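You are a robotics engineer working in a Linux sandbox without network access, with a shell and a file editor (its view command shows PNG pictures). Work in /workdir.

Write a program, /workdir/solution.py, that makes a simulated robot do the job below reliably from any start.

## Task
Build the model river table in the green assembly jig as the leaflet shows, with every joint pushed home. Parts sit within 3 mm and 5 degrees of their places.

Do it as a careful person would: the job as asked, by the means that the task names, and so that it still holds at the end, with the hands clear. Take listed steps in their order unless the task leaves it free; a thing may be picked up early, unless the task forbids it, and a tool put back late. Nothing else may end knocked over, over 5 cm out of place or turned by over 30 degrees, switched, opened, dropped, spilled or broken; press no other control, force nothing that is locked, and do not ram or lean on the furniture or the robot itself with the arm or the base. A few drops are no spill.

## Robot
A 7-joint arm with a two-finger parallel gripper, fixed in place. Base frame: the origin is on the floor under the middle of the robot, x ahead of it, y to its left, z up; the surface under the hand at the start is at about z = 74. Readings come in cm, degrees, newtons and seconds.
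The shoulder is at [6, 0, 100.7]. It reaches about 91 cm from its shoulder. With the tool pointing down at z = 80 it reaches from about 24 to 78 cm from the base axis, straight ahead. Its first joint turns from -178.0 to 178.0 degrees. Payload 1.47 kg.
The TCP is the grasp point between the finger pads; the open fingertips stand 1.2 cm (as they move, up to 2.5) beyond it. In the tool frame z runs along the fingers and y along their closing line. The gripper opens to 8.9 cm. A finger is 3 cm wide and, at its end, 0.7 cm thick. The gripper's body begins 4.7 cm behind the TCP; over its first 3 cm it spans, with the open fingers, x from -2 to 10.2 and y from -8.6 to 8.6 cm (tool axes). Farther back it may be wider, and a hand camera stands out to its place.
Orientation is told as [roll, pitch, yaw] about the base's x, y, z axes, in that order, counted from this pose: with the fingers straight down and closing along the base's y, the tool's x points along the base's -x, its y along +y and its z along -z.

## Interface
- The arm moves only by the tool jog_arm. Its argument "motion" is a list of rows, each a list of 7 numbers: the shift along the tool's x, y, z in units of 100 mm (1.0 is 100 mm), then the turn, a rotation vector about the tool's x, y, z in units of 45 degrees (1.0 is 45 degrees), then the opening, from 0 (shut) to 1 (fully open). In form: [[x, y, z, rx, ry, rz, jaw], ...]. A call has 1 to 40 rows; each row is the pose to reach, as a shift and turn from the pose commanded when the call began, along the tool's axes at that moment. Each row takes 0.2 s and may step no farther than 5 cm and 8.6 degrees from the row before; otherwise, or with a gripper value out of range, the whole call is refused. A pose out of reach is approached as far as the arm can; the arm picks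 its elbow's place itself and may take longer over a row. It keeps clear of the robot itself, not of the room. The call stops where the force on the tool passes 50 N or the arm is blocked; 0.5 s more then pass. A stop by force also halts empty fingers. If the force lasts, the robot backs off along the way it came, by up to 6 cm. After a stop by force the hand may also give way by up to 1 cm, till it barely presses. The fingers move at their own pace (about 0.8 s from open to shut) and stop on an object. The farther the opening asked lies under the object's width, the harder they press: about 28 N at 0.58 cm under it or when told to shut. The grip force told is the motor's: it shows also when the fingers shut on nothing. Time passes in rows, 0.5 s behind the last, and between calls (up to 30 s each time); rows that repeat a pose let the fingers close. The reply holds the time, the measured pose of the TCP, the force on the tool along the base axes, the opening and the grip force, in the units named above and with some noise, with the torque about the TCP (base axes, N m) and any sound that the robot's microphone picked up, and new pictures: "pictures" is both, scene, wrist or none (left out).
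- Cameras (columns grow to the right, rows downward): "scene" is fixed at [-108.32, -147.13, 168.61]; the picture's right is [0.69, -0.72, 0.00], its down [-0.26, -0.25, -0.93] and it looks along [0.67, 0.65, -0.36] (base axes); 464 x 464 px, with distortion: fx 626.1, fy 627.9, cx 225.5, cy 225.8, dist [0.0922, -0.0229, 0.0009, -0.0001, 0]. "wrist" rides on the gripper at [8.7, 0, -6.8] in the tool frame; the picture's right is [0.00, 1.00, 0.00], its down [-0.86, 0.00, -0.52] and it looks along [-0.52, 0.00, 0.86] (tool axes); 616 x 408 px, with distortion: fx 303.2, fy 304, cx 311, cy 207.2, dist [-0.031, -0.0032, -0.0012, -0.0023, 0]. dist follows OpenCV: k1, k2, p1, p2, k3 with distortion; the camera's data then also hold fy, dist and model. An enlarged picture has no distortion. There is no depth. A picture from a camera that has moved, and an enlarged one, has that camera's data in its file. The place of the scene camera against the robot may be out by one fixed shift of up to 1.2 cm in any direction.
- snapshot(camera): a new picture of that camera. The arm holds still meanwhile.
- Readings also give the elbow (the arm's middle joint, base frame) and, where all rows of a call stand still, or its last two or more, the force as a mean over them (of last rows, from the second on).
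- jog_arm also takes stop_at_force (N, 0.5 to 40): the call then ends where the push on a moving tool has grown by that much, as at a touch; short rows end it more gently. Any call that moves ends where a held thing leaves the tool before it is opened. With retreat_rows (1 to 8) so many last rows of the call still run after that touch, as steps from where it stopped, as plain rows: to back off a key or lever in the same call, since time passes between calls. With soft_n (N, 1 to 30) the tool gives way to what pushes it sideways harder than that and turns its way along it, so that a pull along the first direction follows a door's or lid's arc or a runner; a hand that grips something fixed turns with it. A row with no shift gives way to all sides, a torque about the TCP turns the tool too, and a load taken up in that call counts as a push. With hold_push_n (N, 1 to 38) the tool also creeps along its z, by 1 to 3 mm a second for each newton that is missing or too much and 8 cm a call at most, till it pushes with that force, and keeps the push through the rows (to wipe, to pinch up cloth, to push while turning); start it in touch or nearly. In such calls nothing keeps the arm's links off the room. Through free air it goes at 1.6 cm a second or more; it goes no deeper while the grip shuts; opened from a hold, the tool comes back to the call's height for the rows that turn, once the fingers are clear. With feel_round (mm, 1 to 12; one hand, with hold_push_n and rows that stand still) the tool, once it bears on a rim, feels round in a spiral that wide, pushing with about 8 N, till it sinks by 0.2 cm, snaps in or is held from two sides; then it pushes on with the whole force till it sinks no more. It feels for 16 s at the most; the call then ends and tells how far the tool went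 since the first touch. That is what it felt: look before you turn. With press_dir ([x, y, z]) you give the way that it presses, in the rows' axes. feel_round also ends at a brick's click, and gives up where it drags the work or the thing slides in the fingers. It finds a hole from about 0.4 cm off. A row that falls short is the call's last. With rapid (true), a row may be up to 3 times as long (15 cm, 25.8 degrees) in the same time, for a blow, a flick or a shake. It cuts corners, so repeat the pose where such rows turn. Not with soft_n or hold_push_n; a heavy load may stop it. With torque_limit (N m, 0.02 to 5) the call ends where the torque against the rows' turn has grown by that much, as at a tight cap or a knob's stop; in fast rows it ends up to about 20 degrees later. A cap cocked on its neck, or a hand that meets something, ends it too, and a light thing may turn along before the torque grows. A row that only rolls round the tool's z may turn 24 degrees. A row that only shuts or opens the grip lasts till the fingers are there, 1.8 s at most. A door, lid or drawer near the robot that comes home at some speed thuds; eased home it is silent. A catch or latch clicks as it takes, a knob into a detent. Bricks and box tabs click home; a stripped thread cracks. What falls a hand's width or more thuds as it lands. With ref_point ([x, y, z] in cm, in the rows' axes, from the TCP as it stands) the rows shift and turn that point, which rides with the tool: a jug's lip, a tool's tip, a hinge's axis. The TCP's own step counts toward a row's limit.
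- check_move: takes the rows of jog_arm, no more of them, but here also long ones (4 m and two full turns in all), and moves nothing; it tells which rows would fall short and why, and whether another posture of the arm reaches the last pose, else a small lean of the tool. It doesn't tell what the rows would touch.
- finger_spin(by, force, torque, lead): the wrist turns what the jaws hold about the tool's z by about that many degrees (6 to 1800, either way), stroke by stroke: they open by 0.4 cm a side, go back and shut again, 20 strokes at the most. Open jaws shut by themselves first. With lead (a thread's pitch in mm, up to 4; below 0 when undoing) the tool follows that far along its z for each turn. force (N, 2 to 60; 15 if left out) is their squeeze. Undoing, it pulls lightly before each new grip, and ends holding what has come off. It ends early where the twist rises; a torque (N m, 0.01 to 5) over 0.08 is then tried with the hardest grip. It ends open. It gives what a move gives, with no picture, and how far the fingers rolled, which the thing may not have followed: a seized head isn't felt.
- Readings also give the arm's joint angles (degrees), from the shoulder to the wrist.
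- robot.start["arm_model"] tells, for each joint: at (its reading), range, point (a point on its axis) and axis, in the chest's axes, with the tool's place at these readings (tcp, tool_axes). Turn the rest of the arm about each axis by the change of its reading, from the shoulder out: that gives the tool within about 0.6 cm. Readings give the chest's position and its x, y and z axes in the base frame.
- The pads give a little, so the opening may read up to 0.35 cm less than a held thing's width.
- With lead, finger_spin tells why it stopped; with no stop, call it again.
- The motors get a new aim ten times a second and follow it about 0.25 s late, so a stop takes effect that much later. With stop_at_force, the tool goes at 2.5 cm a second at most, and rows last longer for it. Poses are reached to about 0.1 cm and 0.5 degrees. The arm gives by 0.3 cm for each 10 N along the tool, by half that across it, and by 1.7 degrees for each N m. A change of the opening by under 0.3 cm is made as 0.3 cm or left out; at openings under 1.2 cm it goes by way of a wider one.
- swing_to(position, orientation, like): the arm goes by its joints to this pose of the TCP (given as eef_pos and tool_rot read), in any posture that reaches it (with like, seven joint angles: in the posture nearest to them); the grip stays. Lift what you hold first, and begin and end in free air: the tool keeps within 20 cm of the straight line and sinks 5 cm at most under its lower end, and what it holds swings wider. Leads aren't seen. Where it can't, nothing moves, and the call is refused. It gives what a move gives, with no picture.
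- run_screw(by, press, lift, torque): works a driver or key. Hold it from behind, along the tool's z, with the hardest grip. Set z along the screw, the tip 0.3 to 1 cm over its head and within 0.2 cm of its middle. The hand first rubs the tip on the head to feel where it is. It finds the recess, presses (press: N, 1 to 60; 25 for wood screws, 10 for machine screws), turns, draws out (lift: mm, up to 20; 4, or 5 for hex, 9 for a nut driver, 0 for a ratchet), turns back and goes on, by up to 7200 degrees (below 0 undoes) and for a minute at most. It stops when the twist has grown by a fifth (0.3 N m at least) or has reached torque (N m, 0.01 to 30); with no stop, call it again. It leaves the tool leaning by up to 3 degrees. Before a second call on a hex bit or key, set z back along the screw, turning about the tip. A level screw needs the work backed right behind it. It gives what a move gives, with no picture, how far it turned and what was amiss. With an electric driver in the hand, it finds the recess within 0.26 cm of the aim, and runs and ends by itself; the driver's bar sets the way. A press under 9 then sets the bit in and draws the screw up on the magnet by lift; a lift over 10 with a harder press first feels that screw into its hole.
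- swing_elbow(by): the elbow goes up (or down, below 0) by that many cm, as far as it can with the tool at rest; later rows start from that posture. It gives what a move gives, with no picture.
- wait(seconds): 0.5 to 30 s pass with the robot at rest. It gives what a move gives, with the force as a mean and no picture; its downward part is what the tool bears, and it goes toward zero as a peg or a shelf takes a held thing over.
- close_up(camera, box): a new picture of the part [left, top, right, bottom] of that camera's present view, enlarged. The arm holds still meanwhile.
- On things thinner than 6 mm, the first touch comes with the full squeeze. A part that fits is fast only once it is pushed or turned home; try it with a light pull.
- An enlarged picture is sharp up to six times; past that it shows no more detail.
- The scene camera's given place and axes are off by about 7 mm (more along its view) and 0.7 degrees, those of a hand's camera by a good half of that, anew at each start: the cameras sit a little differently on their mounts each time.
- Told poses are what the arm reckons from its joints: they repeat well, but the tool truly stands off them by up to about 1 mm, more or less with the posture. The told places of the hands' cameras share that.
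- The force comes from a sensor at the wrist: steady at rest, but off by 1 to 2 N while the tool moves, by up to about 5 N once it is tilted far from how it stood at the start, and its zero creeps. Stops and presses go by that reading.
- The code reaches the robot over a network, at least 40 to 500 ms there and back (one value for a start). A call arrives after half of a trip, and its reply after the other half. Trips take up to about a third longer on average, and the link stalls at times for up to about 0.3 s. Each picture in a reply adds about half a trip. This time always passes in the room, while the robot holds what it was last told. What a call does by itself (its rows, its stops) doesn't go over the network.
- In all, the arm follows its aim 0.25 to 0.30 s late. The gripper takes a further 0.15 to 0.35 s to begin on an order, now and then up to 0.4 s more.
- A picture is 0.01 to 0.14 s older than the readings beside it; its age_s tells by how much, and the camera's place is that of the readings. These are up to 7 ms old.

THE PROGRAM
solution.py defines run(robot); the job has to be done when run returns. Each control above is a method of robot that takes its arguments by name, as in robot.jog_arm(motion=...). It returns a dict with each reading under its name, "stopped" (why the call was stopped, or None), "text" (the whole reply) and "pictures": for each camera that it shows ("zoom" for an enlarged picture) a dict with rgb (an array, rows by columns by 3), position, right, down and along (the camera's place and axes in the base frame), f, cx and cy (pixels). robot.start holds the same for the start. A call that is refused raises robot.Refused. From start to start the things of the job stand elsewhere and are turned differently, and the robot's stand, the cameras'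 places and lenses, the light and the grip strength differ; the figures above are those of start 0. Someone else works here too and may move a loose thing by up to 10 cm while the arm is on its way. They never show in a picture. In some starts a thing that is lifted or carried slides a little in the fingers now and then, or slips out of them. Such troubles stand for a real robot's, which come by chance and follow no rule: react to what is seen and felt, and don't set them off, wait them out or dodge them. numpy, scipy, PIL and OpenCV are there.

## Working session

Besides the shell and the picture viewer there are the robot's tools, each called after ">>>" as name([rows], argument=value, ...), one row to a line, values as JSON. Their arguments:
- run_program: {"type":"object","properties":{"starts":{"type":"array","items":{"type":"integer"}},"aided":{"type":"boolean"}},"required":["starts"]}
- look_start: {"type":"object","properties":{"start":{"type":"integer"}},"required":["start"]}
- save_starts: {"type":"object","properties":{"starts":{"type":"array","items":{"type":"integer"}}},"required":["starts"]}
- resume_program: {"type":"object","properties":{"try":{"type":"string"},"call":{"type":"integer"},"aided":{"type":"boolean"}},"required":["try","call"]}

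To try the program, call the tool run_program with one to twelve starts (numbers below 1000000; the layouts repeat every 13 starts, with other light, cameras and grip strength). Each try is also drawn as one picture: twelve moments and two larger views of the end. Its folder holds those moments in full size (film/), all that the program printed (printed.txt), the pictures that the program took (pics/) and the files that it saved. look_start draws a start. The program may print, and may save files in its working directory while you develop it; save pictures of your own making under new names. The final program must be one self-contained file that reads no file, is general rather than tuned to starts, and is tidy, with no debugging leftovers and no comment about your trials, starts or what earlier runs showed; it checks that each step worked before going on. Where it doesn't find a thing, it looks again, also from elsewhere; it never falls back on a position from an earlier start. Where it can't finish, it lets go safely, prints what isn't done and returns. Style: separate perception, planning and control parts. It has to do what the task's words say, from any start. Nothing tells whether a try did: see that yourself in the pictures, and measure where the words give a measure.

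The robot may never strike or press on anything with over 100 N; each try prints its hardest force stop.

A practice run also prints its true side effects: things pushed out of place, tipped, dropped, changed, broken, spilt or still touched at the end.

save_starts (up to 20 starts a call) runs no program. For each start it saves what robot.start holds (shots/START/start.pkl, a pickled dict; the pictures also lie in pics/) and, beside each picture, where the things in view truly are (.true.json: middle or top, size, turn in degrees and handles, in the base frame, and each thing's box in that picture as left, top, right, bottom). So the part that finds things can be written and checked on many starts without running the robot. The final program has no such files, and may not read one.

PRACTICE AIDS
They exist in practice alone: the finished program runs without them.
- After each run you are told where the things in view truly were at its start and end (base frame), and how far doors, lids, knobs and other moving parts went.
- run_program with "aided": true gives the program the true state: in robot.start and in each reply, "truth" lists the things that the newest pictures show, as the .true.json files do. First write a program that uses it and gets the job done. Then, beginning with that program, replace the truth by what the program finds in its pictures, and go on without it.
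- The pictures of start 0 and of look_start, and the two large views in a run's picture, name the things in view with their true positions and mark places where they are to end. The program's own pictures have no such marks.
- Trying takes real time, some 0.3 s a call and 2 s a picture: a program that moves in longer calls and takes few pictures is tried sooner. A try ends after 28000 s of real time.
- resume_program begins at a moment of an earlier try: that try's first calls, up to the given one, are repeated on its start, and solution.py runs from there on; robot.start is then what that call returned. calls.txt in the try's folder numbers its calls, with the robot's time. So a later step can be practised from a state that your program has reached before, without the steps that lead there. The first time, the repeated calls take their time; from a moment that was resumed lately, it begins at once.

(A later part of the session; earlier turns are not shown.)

View /workdir/dev/a.png

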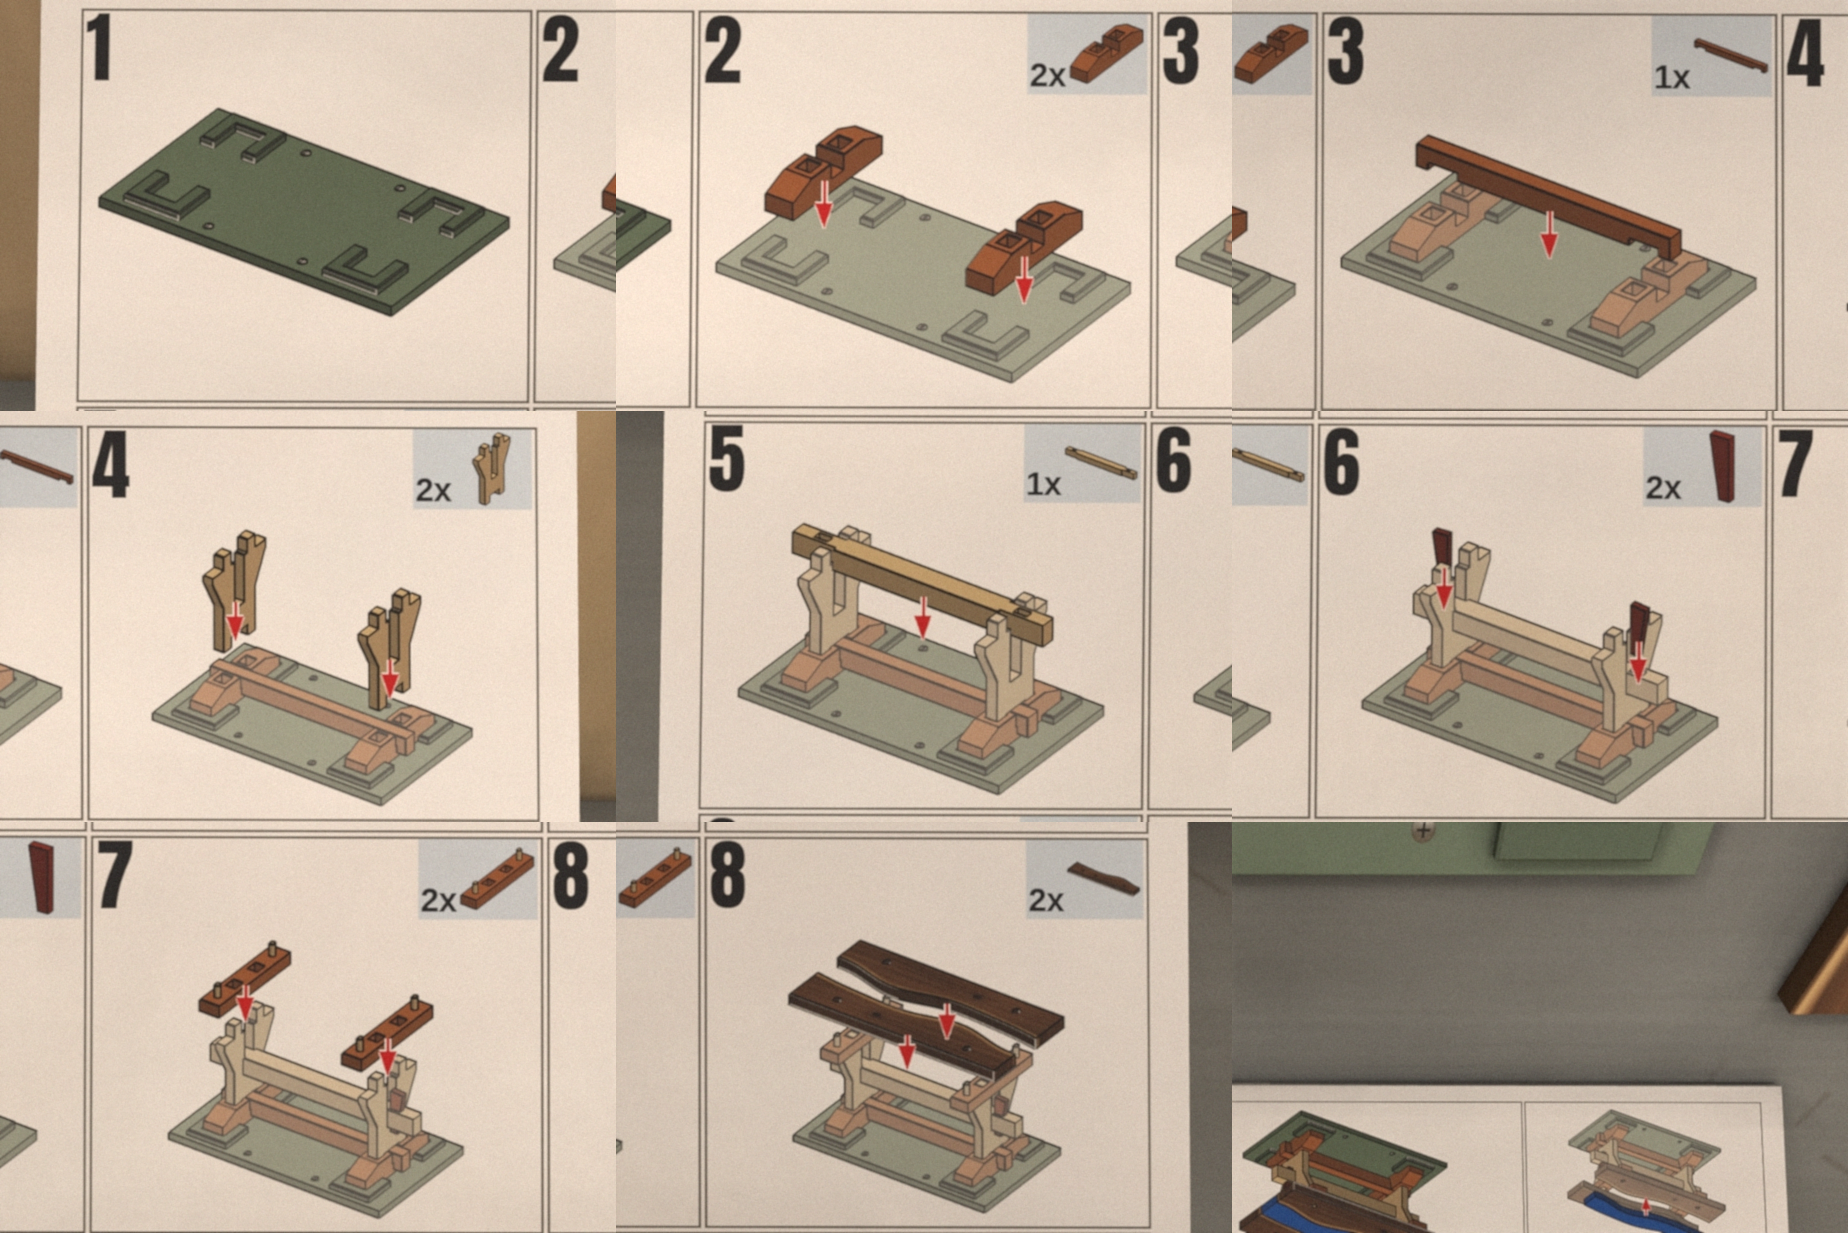

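```bash
cd /workdir/dev; cat t10.py t11.py t12.py; ls ../runs/00[5-9]*/ | grep -i "^l\|^p\|^z" | tr '\n' ' '
```

```text
from lib import *
ims=[]
for n in (40,41,42,43,44,45,48,49,50,53,55,60,65):
    f=glob.glob(f'/workdir/runs/012_start11/k{n:03d}*.pkl')[0]; d=load_keep(f)
    ws=[t for t in d['others'] if t.kind is WEDGE]
    for w in ws:
        for i,s in enumerate(d['shots']):
            occ=occluding([t for t in d['others'] if t is not w])+[(d['kind'].shape,d['pose'])]
            v=visible_edges(WEDGE.shape,w.pose,s,occ)
            if v.sum()>25:
                im=draw(s,[(WEDGE.shape,w.pose)],occ)
                cv2.putText(im,f.split('/')[-1][:-4]+f' {i} y={w.pose[1,3]:.0f}',(5,15),0,.5,(0,255,255),1); ims.append(im)
print(len(ims))
mont(ims[:12],3)
from lib import *
import json
R='/workdir/runs/012_start11'
d=load_keep(glob.glob(R+'/k031*')[0]); X=pose_of([0.17,0.27,-0.02,0.12,-0.06,-0.12])
ws=[d['pose']]+[t.pose for t in d['others'] if t.kind is WEDGE]
c=[]
for f in sorted(glob.glob('/workdir/runs/0*_start11/pics/*.json')):
    if 'scene' in f: continue
    n=int(f.split('/')[-1][:3])
    if '012' in f and n>400: continue
    p=json.load(open(f)); p['rgb']=np.zeros((408,616,3))
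    s=Shot(p,X,8.8)
    for w in ws:
        px,dep=s.project(carry(w,(0,0,3.2)))
        if s.covers(px,30) and dep>3:
            v=unit(carry(invert(w),s.eye)-[0,0,3])
            c.append((abs(v[1])*s.focal[0]/dep,f,w,v))
c.sort(key=lambda x:-x[0])
ims=[]
for sc_,f,w,v in c[:10]:
    p=json.load(open(f)); p['rgb']=cv2.imread(f[:-4]+'png')[...,::-1]
    s=Shot(p,X,8.8); px,dep=s.project(carry(w,(0,0,3.2))); sc=max(1,int(70*dep/s.focal[0]))
    im=draw(s,[(WEDGE.shape,w)],[],sc)
    im=cv2.getRectSubPix(im,(360,400),tuple(float(x) for x in px*sc))
    cv2.putText(im,f[14:17]+f.split('/')[-1][:8]+str(v.round(1)),(5,15),0,.5,(0,255,255),1); ims.append(im)
mont(ims,5)
from lib import *
R='/workdir/runs/012_start11'
for n in (35,40):
    d=load_keep(glob.glob(R+f'/k{n:03d}*')[0]); jig=[t for t in d['others'] if t.kind is JIG][0].pose
    sg=np.sign(carry(invert(jig),d['pose'][:3,3])[0])
    g=jig@turn(z=90-90*sg)@shift(10.6,0,4.4)@turn(y=3.85)
    f=fit_pose(WEDGE.shape,g,d['shots'],(.2,.2,.4,2,2,2),0.3,occluding(d['others']))
    print(n,twist_of(invert(jig@turn(z=90-90*sg))@f.pose),f.support,f.weakest,f.spread)
    for t in d['others']:
        if t.seat is not None and t.kind in(LEG,STRETCHER):
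            ff=fit_pose(t.kind.shape,t.pose,d['shots'],(.1,.1,.1,1,1,1),0.2,occluding([o for o in d['others'] if o is not t])+[(WEDGE.shape,f.pose)])
            print('   ',t.kind.name,twist_of(invert(jig@turn(z=90-90*sg))@ff.pose),round(ff.support,2),round(ff.seen))
# leaflet
P=[((-14,-8,0),(93,707)),((14,-8,0),(1145,1097)),((14,8,0),(1566,777)),((-14,-8,-.9),(93,738)),((14,-8,-.9),(1145,1131)),((14,8,-.9),(1566,810)),
((13.5,-.8,7.75),(1316,635)),((13.5,.8,7.75),(1357,604)),((13.5,-.8,5.55),(1315,720)),((10.1,-2.8,12.63),(1137,437)),((8.9,-2.8,12.63),(1091,421)),
((10.1,-4.7,11.05),(1086,537)),((10.1,4.7,11.05),(1333,350)),((-8.9,-2.8,12.63),(424,169)),((-8.9,-4.7,11.05),(374,266)),((-8.9,4.7,11.05),(620,80)),((-8.87,-1.2,7.75),(468,333)),((-8.87,-1.2,5.55),(467,412))]
X=np.array([p for p,_ in P]);U=np.array([u for _,u in P],float)
def pr(m,X):
    h=np.c_[X,np.ones(len(X))]@np.r_[m,1].reshape(3,4).T; return h[:,:2]/h[:,2:]
A=np.linalg.lstsq(np.c_[X,np.ones(len(X))],U,rcond=None)[0].T
m=least_squares(lambda m:(pr(m,X)-U).ravel(),np.r_[A.ravel(),0,0,0],x_scale='jac').x
im=cv2.imread('/workdir/runs/004_start11/p6.png')[170:408,150:480]
ims=[]
for z in (None,4.6,4.3):
    c=cv2.resize(im,None,fx=10,fy=10,interpolation=cv2.INTER_CUBIC)
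    if z:
        items=[(WEDGE.shape,shift(10.6,0,z)@turn(y=3.85)),(LEG.shape,shift(9.5,0,1.25)@turn(z=90)),(STRETCHER.shape,shift(z=5.55))]
        eye=np.array([560,-820,600.])
        for sh,po in items:
            w=carry(po,sh.points); v=np.ones(len(w),bool)
            for s2,p2 in items: v&=~s2.hide(carry(invert(p2),eye),carry(invert(p2),w))
            for p in pr(m,w[v])*2: cv2.circle(c,tuple(int(x) for x in p),2,(255,255,0),-1)
    ims.append(c[760:1560,2200:2800])
mont(ims,3)
l1.pkl l1_zoom.png l2.pkl l2_zoom.png leaf.pkl leaf_wrist.png pics printed.txt pics printed.txt legS.pkl legS_0.pkl legS_0_zoom.png legS_1.pkl legS_1_zoom.png legS_2.pkl legS_2_zoom.png legS_wrist.png legT.pkl legT_0.pkl legT_0_zoom.png legT_1.pkl legT_1_zoom.png legT_2.pkl legT_2_zoom.png legT_3.pkl legT_3_zoom.png legT_wrist.png pics printed.txt pics printed.txt pics printed.txt 
```

```bash
cd /workdir/dev; sed -n '1p;12,$p' t12.py > t19.py; python3 t19.py
```

```text
  File "/workdir/dev/t19.py", line 2
    print('   ',t.kind.name,twist_of(invert(jig@turn(z=90-90*sg))@ff.pose),round(ff.support,2),round(ff.seen))
IndentationError: unexpected indent
```

View /workdir/dev/a.png

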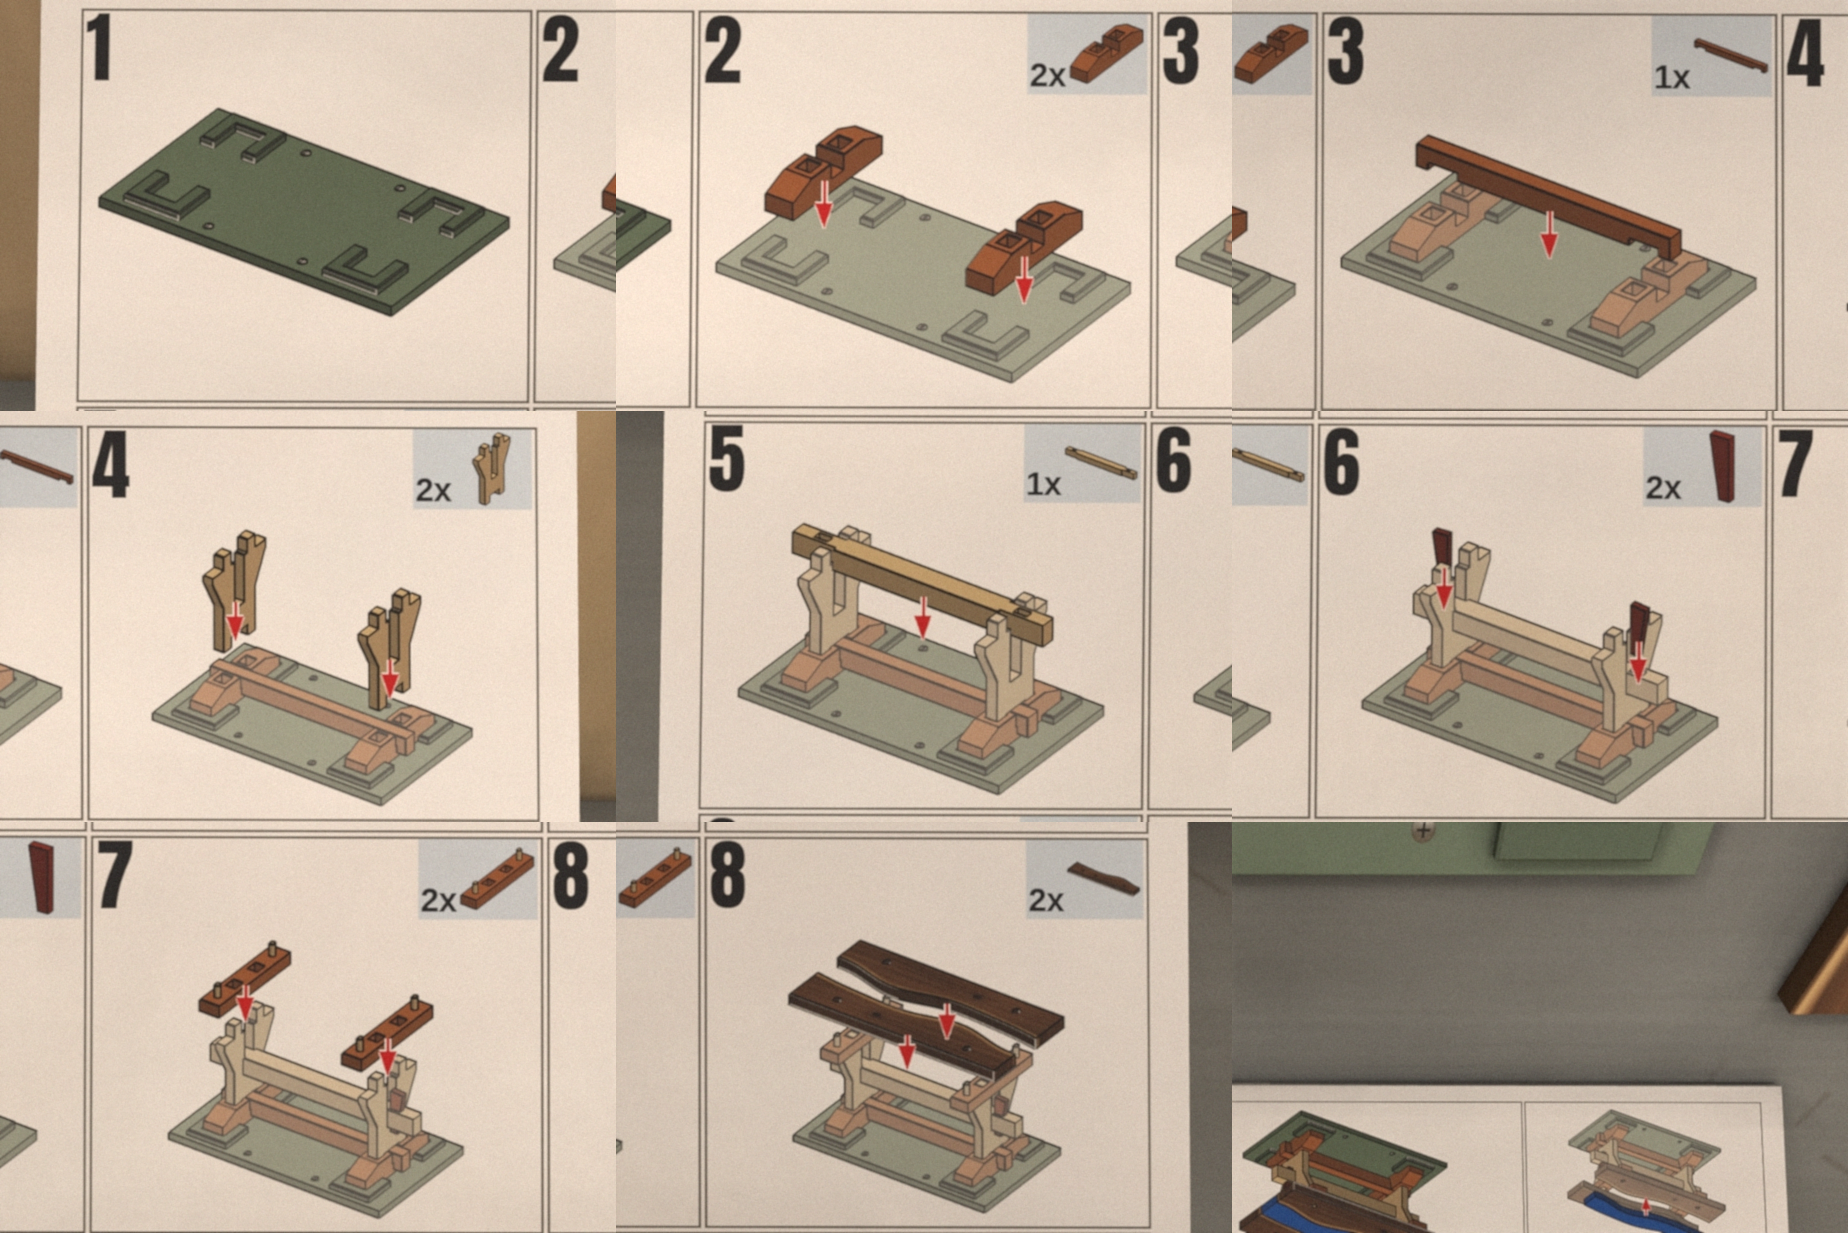

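```bash
cd /workdir; ls; wc -l src/*.py; cat dev/build.sh; cat dev/x_dev.py; cat dev/x_state.py
```

```text
dev
pics
runs
shots
solution.py
src
start0
  150 src/00_head.py
  226 src/10_models.py
   22 src/15_kinds.py
  179 src/20_vision.py
   88 src/25_detect.py
  173 src/30_locate.py
   62 src/40_kinematics.py
  446 src/45_plan.py
   78 src/60_arm.py
   43 src/65_eye.py
  160 src/70_hand.py
  152 src/75_scout.py
  109 src/80_job.py
 1888 total
#!/bin/bash
cd /workdir; cat src/[0-9]*.py $@ > solution.py; python3 -c "import ast;ast.parse(open('solution.py').read())"; wc -l solution.py
_N = [0, 0]
def log(*a):
    print(*[round(float(x), 2) if isinstance(x, (float, np.floating)) else x for x in a])
def keep(tag, thing, world, shots, fit):
    _N[0] += 1
    if tag == 'inspect' and shots is _LAST[0]: shots = _LAST[1]
    else: _LAST[:] = [shots, _N[0]]
    dump(dict(thing=thing, pose=fit.pose, world=world, shots=shots), f'k{_N[0]:03d}_{tag}_{thing.kind.name.replace(" ", "")}.pkl', world)
    print(f'[k{_N[0]}]', end=' ')
_LAST = [None, 0]
_CALLS = [0]
class Counting:
    def __init__(self, robot): self._r = robot
    def __getattr__(self, n):
        v = getattr(self._r, n)
        if n in ('jog_arm', 'swing_to', 'close_up', 'snapshot', 'check_move', 'wait'):
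            def f(**k):
                _CALLS[0] += 1
                return v(**k)
            return f
        return v
def checkpoint(job):
    dump(job, f'c{_CALLS[0]:04d}.pkl', job.world, job.hand.arm.robot)
    print(f'[c{_CALLS[0]}]')
RESUME = None
def run(robot):
    robot = Counting(robot)
    if RESUME:
        job = undump(RESUME, robot); job.hand.arm.reading = robot.start; _CALLS[0] = int(RESUME[-8:-4])
    else:
        job = Job(robot)
    Job.SETBACKS = 6
    try:
        print('RESULT', job.build(), 'open', [s.kind.name for s in job.world.open_steps()], 'cpu', round(time.process_time()))
    except Exception:
        print(traceback.format_exc()[-1500:])


import pickle, os, sys, time, traceback, types
np.set_printoptions(precision=2, suppress=True, linewidth=200)
KINDS = {k.name: k for k in (FOOT, RAIL, LEG, STRETCHER, WEDGE, BEARER, WALNUT, RIVER, JIG, HOLDER, LEAFLET)}
_G = globals()
class _P(pickle.Pickler):
    def persistent_id(self, o):
        if isinstance(o, Kind): return ('kind', o.name)
        if o is getattr(self, 'robot', self): return ('robot',)
        if isinstance(o, type) and _G.get(o.__name__) is o and o.__module__ == _G['__name__']: return ('class', o.__name__)
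        if isinstance(o, Step): return ('step', self.steps.index(o))
        if isinstance(o, dict) and 'eef_pos' in o: return ('reading', [(k, v) for k, v in o.items() if k in ('eef_pos', 'tool_rot', 'finger_gap', 'time_s', 'contact_force')])
        if isinstance(o, Shot): return ('shot', {k: v for k, v in vars(o).items() if k != '_blurred'})
class _U(pickle.Unpickler):
    def persistent_load(self, i):
        if i[0] == 'shot':
            s = Shot.__new__(Shot); s.__dict__.update(i[1]); s._blurred = {}; return s
        return {'kind': lambda: KINDS[i[1]], 'robot': lambda: self.robot, 'class': lambda: _G[i[1]], 'step': lambda: self.steps[i[1]], 'reading': lambda: dict(i[1])}[i[0]]()
def dump(obj, f, world, robot=None):
    with open(f, 'wb') as h:
        p = _P(h); p.steps = world.steps
        if robot is not None: p.robot = robot
        p.dump(obj)
def undump(f, robot=None):
    u = _U(open(f, 'rb')); u.robot = robot; u.steps = leaflet_steps(); return u.load()
```

```bash
cd /workdir; cat src/00_head.py src/10_models.py src/15_kinds.py
```

```text
"""Builds the model river table in the green jig, in the order of the leaflet.

Lengths are in cm, angles in degrees, forces in N; a pose is a 4 x 4 matrix.
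Parts: geometry, models, perception, planning, control, and the job itself.
"""
import copy
import itertools
from dataclasses import dataclass
from typing import NamedTuple

import cv2
import numpy as np
from scipy import ndimage
from scipy.interpolate import CubicSpline
from scipy.optimize import least_squares
from scipy.spatial import ConvexHull
from scipy.spatial.transform import Rotation


class Trouble(Exception):
    """A step did not work out."""


# ======================================================================================
# Geometry
# ======================================================================================

def make_pose(position=(0, 0, 0), rotation=None):
    pose = np.eye(4)
    pose[:3, 3] = position
    if rotation is not None:
        pose[:3, :3] = rotation
    return pose


def shift(x=0.0, y=0.0, z=0.0):
    return make_pose((x, y, z))


def turn(x=0.0, y=0.0, z=0.0):
    """The pose turned by this rotation vector."""
    return make_pose(rotation=cv2.Rodrigues(np.radians([x, y, z], dtype=float))[0])


def invert(pose):
    return make_pose(-pose[:3, :3].T @ pose[:3, 3], pose[:3, :3].T)


def carry(pose, points):
    return np.asarray(points, float) @ pose[:3, :3].T + pose[:3, 3]


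def rotation_vector(pose):
    return Rotation.from_matrix(pose[:3, :3]).as_rotvec(degrees=True)


def twist_of(pose):
    """Shift and rotation vector of a pose, as six numbers."""
    return np.r_[pose[:3, 3], rotation_vector(pose)]


def pose_of(twist):
    return shift(*twist[:3]) @ turn(*twist[3:])


def difference(first, second):
    """Distance and angle between two poses."""
    twist = twist_of(invert(first) @ second)
    return np.linalg.norm(twist[:3]), np.linalg.norm(twist[3:])


def between(first, second, step, angle_step=7.5):
    """Evenly spaced poses after the first, up to the second."""
    twist = twist_of(invert(first) @ second)
    count = int(max(1, np.ceil(np.linalg.norm(twist[:3]) / step - 1e-6), np.ceil(np.linalg.norm(twist[3:]) / angle_step)))
    return [first @ pose_of(twist * k / count) for k in range(1, count + 1)]


def heading(vector):
    return np.degrees(np.arctan2(vector[1], vector[0]))


def wrap(angle):
    return (angle + 180.0) % 360.0 - 180.0


def unit(vectors):
    return vectors / (np.linalg.norm(vectors, axis=-1, keepdims=True) + 1e-12)


def box_corners(low, high):
    return np.array(list(itertools.product(*zip(low, high))), float)


class Boxes:
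    """A set of oriented boxes."""

    def __init__(self, centres, axes, halves):
        self.centres = np.reshape(centres, (-1, 3))
        self.axes = np.reshape(axes, (-1, 3, 3))
        self.halves = np.reshape(halves, (-1, 3))

    @classmethod
    def spanning(cls, spans):
        """Upright boxes, each given by two opposite corners."""
        spans = np.reshape(np.array(spans, float), (-1, 2, 3))
        return cls(spans.mean(1), np.tile(np.eye(3), (len(spans), 1, 1)), np.abs(spans[:, 1] - spans[:, 0]) / 2)

    @classmethod
    def joined(cls, sets):
        sets = list(sets) or [cls.spanning([])]
        return cls(*(np.concatenate([getattr(s, name) for s in sets]) for name in ("centres", "axes", "halves")))

    def at(self, pose):
        return Boxes(carry(pose, self.centres), pose[:3, :3] @ self.axes, self.halves)

    def grown(self, margin):
        return Boxes(self.centres, self.axes, self.halves + margin)

    def corners(self):
        signs = box_corners((-1, -1, -1), (1, 1, 1))
        return (self.centres[:, None] + np.einsum("nij,nkj->nki", self.axes, signs * self.halves[:, None])).reshape(-1, 3)

    def gap_to(self, other, far=6.0):
        """The least gap between the two sets along a separating axis; below 0 they overlap."""
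        apart = other.centres[None] - self.centres[:, None]
        radii = np.linalg.norm(self.halves, axis=1)[:, None] + np.linalg.norm(other.halves, axis=1)
        i, j = np.nonzero(np.linalg.norm(apart, axis=2) - radii < far)
        if not len(i):
            return far
        a, b = self.axes[i].transpose(0, 2, 1), other.axes[j].transpose(0, 2, 1)
        crossed = np.cross(a[:, :, None], b[:, None]).reshape(-1, 9, 3)
        axes = np.concatenate([a, b, unit(crossed)], axis=1)
        reach = (np.abs(axes @ self.axes[i]) @ self.halves[i][:, :, None]
                 + np.abs(axes @ other.axes[j]) @ other.halves[j][:, :, None])
        gaps = (np.abs(axes @ apart[i, j][:, :, None]) - reach)[..., 0]
        gaps[:, 6:][np.linalg.norm(crossed, axis=2) < 1e-3] = -np.inf
        return min(far, gaps.max(1).min())

    def hide(self, eye, points):
        """Which of the points lie behind or in a box, seen from the eye."""
        hidden = np.zeros(len(points), bool)
        for centre, axes, half in zip(self.centres, self.axes, self.halves):
            start, ray = (eye - centre) @ axes, (points - eye) @ axes + 1e-9
            first, second = (-half - start) / ray, (half - start) / ray
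            enter, leave = np.minimum(first, second).max(1), np.maximum(first, second).min(1)
            hidden |= (enter < leave) & (enter < 1) & (enter > 0)
        return hidden


# ======================================================================================
# Models: the parts, the jig and the hand. A part's x runs along it, z up from its foot.
# ======================================================================================

class Shape:
    """A solid made of convex pieces, with sample points on its sharp edges."""

    def __init__(self, pieces, spans, circles=(), spacing=0.2):
        hulls = [ConvexHull(piece) for piece in pieces]
        self.pieces = [hull.points[hull.vertices] for hull in hulls]
        self.planes = [np.unique(hull.equations.round(7), axis=0) for hull in hulls]
        self.boxes = spans if isinstance(spans, Boxes) else Boxes.spanning(spans)
        self.vertices = np.concatenate(self.pieces)
        self.centre = (self.vertices.min(0) + self.vertices.max(0)) / 2
        self.size = np.ptp(self.vertices, axis=0)
        self.spacing = spacing
        points, tangents = self._sharp(*self._sample_edges(hulls))
        for centre, radius in circles:
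            angles = np.linspace(0, 2 * np.pi, 24, endpoint=False)
            spokes = np.c_[np.cos(angles), np.sin(angles), 0 * angles]
            points = np.r_[points, centre + radius * spokes]
            tangents = np.r_[tangents, np.cross([0, 0, 1], spokes)]
        self.points, self.tangents = points, tangents

    def _sample_edges(self, hulls):
        points, tangents = [], []
        for hull in hulls:
            for face, neighbours in enumerate(hull.neighbors):
                for corner, other in enumerate(neighbours):
                    if other < face or hull.equations[face, :3] @ hull.equations[other, :3] > 0.95:
                        continue
                    start, end = hull.points[np.delete(hull.simplices[face], corner)]
                    count = int(round(np.linalg.norm(end - start) / self.spacing))
                    for k in range(count):
                        points.append(start + (end - start) * (k + 0.5) / count)
                        tangents.append(unit(end - start))
        return np.array(points), np.array(tangents)

    def _sharp(self, points, tangents):
        """Leaves out the seams between pieces, where the solid fills half or all of a small ring."""
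        first = unit(np.cross(tangents, [0.31, 0.53, 0.79]))
        second = np.cross(tangents, first)
        angles = np.linspace(0, 2 * np.pi, 72, endpoint=False)[:, None]
        ring = points[:, None] + 0.01 * (np.cos(angles) * first[:, None] + np.sin(angles) * second[:, None])
        inside = np.zeros(ring.shape[:2], bool)
        for piece, planes in zip(self.pieces, self.planes):
            near = ((points > piece.min(0) - 0.02) & (points < piece.max(0) + 0.02)).all(1)
            inside[near] |= (ring[near] @ planes[:, :3].T + planes[:, 3] < 1e-6).all(2)
        filled = inside.mean(1)
        keep = (np.abs(filled - 0.5) > 0.05) & (filled < 0.95)
        _, distinct = np.unique(points[keep].round(3), axis=0, return_index=True)
        return points[keep][distinct], tangents[keep][distinct]

    def hide(self, eye, points):
        """Which of the points the solid hides from the eye; both in the shape's own frame."""
        hidden = np.zeros(len(points), bool)
        rays = eye - points
        least = 0.012 / np.linalg.norm(rays, axis=1)
        for planes in self.planes:
            rate = rays @ planes[:, :3].T + 1e-12
            when = -(points @ planes[:, :3].T + planes[:, 3] + 1e-3) / rate
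            enter = np.where(rate < 0, when, 0.0).max(1)
            leave = np.where(rate > 0, when, 1.0).min(1)
            hidden |= leave - np.maximum(enter, 0.0) > least
        return hidden


def strip(left, right, low, high, left_top=None, right_top=None, chamfer=0.0):
    """Convex pieces between two lines in plan; the top lines, if given, make a chamfer."""
    levels = [(left, low), (right, low), (left, high - chamfer), (right, high - chamfer),
              (left if left_top is None else left_top, high), (right if right_top is None else right_top, high)]
    return [np.array([[*line[k], z] for line, z in levels for k in (i, i + 1)]) for i in range(len(left) - 1)]


def rectangle(x0, x1, half, inset=0.0):
    x0, x1, half = x0 + inset, x1 - inset, half - inset
    return [(x0, -half), (x1, -half), (x1, half), (x0, half), (x0, -half)]


def block(x0, x1, half, low, high, chamfer=0.0):
    levels = ((0.0, low), (0.0, high - chamfer), (chamfer, high))
    return [np.array([[x, y, z] for inset, z in levels for x, y in rectangle(x0, x1, half, inset)])]


def frame(outer, hole, low, high, chamfer=0.0, open_end=False):
    """A block with a rectangular hole; an open end, towards -x, is left without a chamfer."""
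    top = rectangle(outer[0] - chamfer * open_end, *outer[1:], chamfer)
    return strip(rectangle(*outer), rectangle(*hole), low, high, top, rectangle(*hole, -chamfer), chamfer)


def plate(profile, half):
    return [np.array([[x, y, z] for x, z in profile for y in (-half, half)])]


def peg(x, radius, low, high):
    angles = np.linspace(0, 2 * np.pi, 24, endpoint=False)
    return [np.array([[x + radius * np.cos(a), radius * np.sin(a), z] for a in angles for z in (low, high)])]


def mirrored(pieces, axis=0):
    flip = np.where(np.arange(3) == axis, -1, 1)
    return list(pieces) + [np.array(piece) * flip for piece in pieces]


TRESTLE = 9.5                   # from the jig's middle to each foot, leg and bearer
MORTISE = (1.37, 2.83, 0.63)
DOWEL = 5.2
JIG_PLATE = 0.9
JIG_SCREWS = np.array([[x, y, 0.05] for x in (-4.5, 4.5) for y in (-6.6, 6.6)])
RIVER_BANK = CubicSpline(np.arange(-15, 15.1, 1.5),
                         [2.74, 2.70, 2.40, 1.93, 1.47, 1.12, 0.99, 1.11, 1.43, 1.82, 2.17,
                          2.40, 2.49, 2.46, 2.39, 2.30, 2.19, 2.07, 1.91, 1.68, 1.40])
BANK_STEPS = np.linspace(-15, 15, 41)
BANK_SPANS = np.linspace(-15, 15, 21)


def foot_shape():
    half = (plate([(3.6, 1.2), (6, 1.2), (6, 1.6), (3.6, 2.54)], 1.3)
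            + frame((0.83, 3.6, 1.3), MORTISE, 1.2, 2.6, 0.06))
    return Shape(block(-6, 6, 1.3, 0, 1.2) + mirrored(half),
                 [[(-6, -1.3, 0), (6, 1.3, 1.6)], [(-4.8, -1.3, 1.6), (4.8, 1.3, 2.6)]])


def rail_shape():
    pieces = block(-12, 12, 0.8, 0.7, 2.05, 0.04) + block(-8.15, 8.15, 0.8, 0, 0.7)
    return Shape(pieces + mirrored(block(10.85, 12, 0.8, 0, 0.7)), [[(-12, -0.8, 0), (12, 0.8, 2.05)]])


def leg_shape():
    half = (block(1.4, 2.8, 0.6, 0, 1.35) + plate([(0.83, 4.3), (2.8, 4.3), (2.8, 9.8), (0.91, 9.8), (0.83, 9.72)], 0.6)
             + block(1.4, 2.8, 0.6, 9.8, 11.38, 0.05)
            + plate([(2.8, 5.4), (4.7, 9.1), (4.7, 9.8), (2.8, 9.8)], 0.6))
    spans = [[(0.83, -0.6, 4.3), (2.8, 0.6, 9.85)], [(2.8, -0.6, 6.2), (4.7, 0.6, 9.85)],
             [(1.4, -0.6, 9.85), (2.8, 0.6, 11.35)]]
    return Shape(block(-2.8, 2.8, 0.6, 1.35, 4.3) + mirrored(half),
                 [[(-2.8, -0.6, 0), (2.8, 0.6, 4.3)]] + mirrored(spans))


def stretcher_shape():
    end = frame((8.87, 13.5, 0.8), (10.05, 11.53, 0.39), 0, 2.2)
    return Shape(block(-8.87, 8.87, 1.2, 0, 2.2) + mirrored(end),
                 [[(-8.87, -1.2, 0), (8.87, 1.2, 2.2)], [(-13.5, -0.8, 0), (13.5, 0.8, 2.2)]])


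def wedge_shape():
    return Shape(plate([(-0.5, 0), (0.5, 0), (0.85, 5.2), (-0.85, 5.2)], 0.35),
                 [[(-0.85, -0.35, 0), (0.85, 0.35, 5.2)]], spacing=0.1)


def bearer_shape():
    half = frame((0, 6.8, 1.3), MORTISE, 0, 1.6, 0.06, open_end=True) + peg(DOWEL, 0.39, 1.6, 3.1)
    rims = [((x, 0, z), radius) for x in (-DOWEL, DOWEL) for z, radius in ((3.1, 0.4), (3.2, 0.3))]
    pegs = mirrored([[(DOWEL - 0.4, -0.4, 1.6), (DOWEL + 0.4, 0.4, 3.2)]])
    return Shape(mirrored(half), [[(-6.8, -1.3, 0), (6.8, 1.3, 1.6)]] + pegs, rims)


def bank_spans(lower, upper):
    return [[(a, min(lower(a), lower(b)), 0), (b, max(upper(a), upper(b)), 1.6)]
            for a, b in zip(BANK_SPANS, BANK_SPANS[1:])]


def walnut_shape():
    """Its origin lies midway between its two holes."""
    def live_edge(x):
        return RIVER_BANK(x) + 0.05 - DOWEL
    straight, live = np.c_[BANK_STEPS, np.full(len(BANK_STEPS), 2.2)], np.c_[BANK_STEPS, live_edge(BANK_STEPS)]
    pieces = strip(straight, live, 0, 1.6, None, live + [0, 0.12], 0.12)
    holes = [((x, 0, 1.6), 0.44) for x in (-TRESTLE, TRESTLE)]
    return Shape(pieces, bank_spans(live_edge, lambda x: 2.2), holes, spacing=0.25)


def river_shape():
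    pieces = strip(np.c_[BANK_STEPS, RIVER_BANK(BANK_STEPS)], np.c_[BANK_STEPS, -RIVER_BANK(-BANK_STEPS)], 0, 1.6)
    return Shape(pieces, bank_spans(lambda x: -RIVER_BANK(-x), RIVER_BANK), spacing=0.25)


def jig_shape():
    """Its origin lies in the middle of the plate's top."""
    def wall(half, start, end):
        return [(TRESTLE - half, start), (TRESTLE - half, end), (TRESTLE + half, end), (TRESTLE + half, start)]
    pocket = strip(wall(2.55, 3, 7.25), wall(1.35, 3, 6.05), 0, 0.6, wall(2.43, 3.12, 7.13), wall(1.47, 3.12, 6.17), 0.12)
    walls = mirrored(mirrored([[(TRESTLE - 2.55, 3, 0), (TRESTLE + 2.55, 7.25, 0.6)]]), 1)
    return Shape(block(-14, 14, 8, -JIG_PLATE, 0) + mirrored(mirrored(pocket), 1),
                 [[(-14, -8, -JIG_PLATE), (14, 8, 0)]] + walls, spacing=0.3)


def holder_shape():
    return Shape(block(-10, 10, 4, 0, 2), [[(-10, -4, 0), (10, 4, 2)]], spacing=0.3)


def leaflet_shape():
    """Its origin lies in the middle of its lower edge; it leans back towards +y."""
    board = np.array([[x, y + back, z] for x in (-21, 21) for y, z in ((0, 0), (13.4, 26.5)) for back in (0, 0.3)])
    slab = Boxes.spanning([[(-21, 0, 0), (21, 6, 29.7)]]).at(turn(x=-26.8))
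    return Shape([board], Boxes.joined([slab, Boxes.spanning([[(-21, 11, 0), (21, 19.3, 21)]])]), spacing=0.6)


FULL_GAP = 8.89
FINGERS_DOWN = make_pose(rotation=np.diag([-1.0, 1.0, -1.0]))
CAMERA_MOUNT = make_pose((8.649, 0, -6.762), Rotation.from_euler("xyz", [-31.137, 0, 90], degrees=True).as_matrix())


def fingertip(gap):
    """How far the fingertips stand beyond the TCP at this opening."""
    return np.sqrt(5.5 ** 2 - (gap / 2 - 0.895) ** 2) - 3.004


def finger_boxes(gap):
    pad, tip = gap / 2, fingertip(gap)
    return Boxes.spanning(mirrored([[(-1.55, pad, tip - 3.9), (1.55, pad + 0.7, tip)],
                                    [(-0.85, pad, tip - 3.9), (0.85, pad + 1.35, tip - 0.75)],
                                    [(-1.5, pad, -6), (1.5, pad + 2.0, tip - 3.9)],
                                    [(-0.9, pad, -6), (0.9, pad + 3.0, tip - 4.6)],
                                    [(-0.9, pad, -9), (0.9, min(pad + 5.3, 8.9), tip - 5.3)]], 1))


PALM = Boxes.spanning([[(-2.3, -5.2, -8), (3.3, 5.2, -4.7)], [(-4, -5.2, -16), (4, 5.2, -8)],
                       [(-5.9, -1.8, -12.4), (-3, 1.8, -8.1)], [(-4.2, -4.2, -30), (4.2, 4.2, -16)],
                       [(-1.1, -5.8, -18.4), (1.1, 5.8, -16.2)]])
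CAMERA_BODY = Boxes.spanning([[(7.6, -1.8, -10.3), (11.2, 1.8, -6.3)], [(3.5, -1.2, -13.2), (8.8, 1.2, -8.8)]])


def hand_boxes(gap):
    return Boxes.joined([finger_boxes(gap), PALM.grown(0.2), CAMERA_BODY.grown(0.3)])


@dataclass(frozen=True, eq=False)
class Kind:
    name: str
    shape: Shape
    material: str
    symmetric: bool = True      # the same after half a turn about its z


FOOT = Kind("foot", foot_shape(), "cherry")
RAIL = Kind("foot rail", rail_shape(), "cherry")
LEG = Kind("leg", leg_shape(), "maple")
STRETCHER = Kind("stretcher", stretcher_shape(), "maple")
WEDGE = Kind("wedge", wedge_shape(), "padauk")
BEARER = Kind("bearer", bearer_shape(), "cherry")
WALNUT = Kind("walnut half", walnut_shape(), "walnut", symmetric=False)
RIVER = Kind("river", river_shape(), "resin")
JIG = Kind("jig", jig_shape(), "green")
HOLDER = Kind("slotted block", holder_shape(), "oak")
LEAFLET = Kind("leaflet", leaflet_shape(), "paper", symmetric=False)
BENCH = 74.0
```

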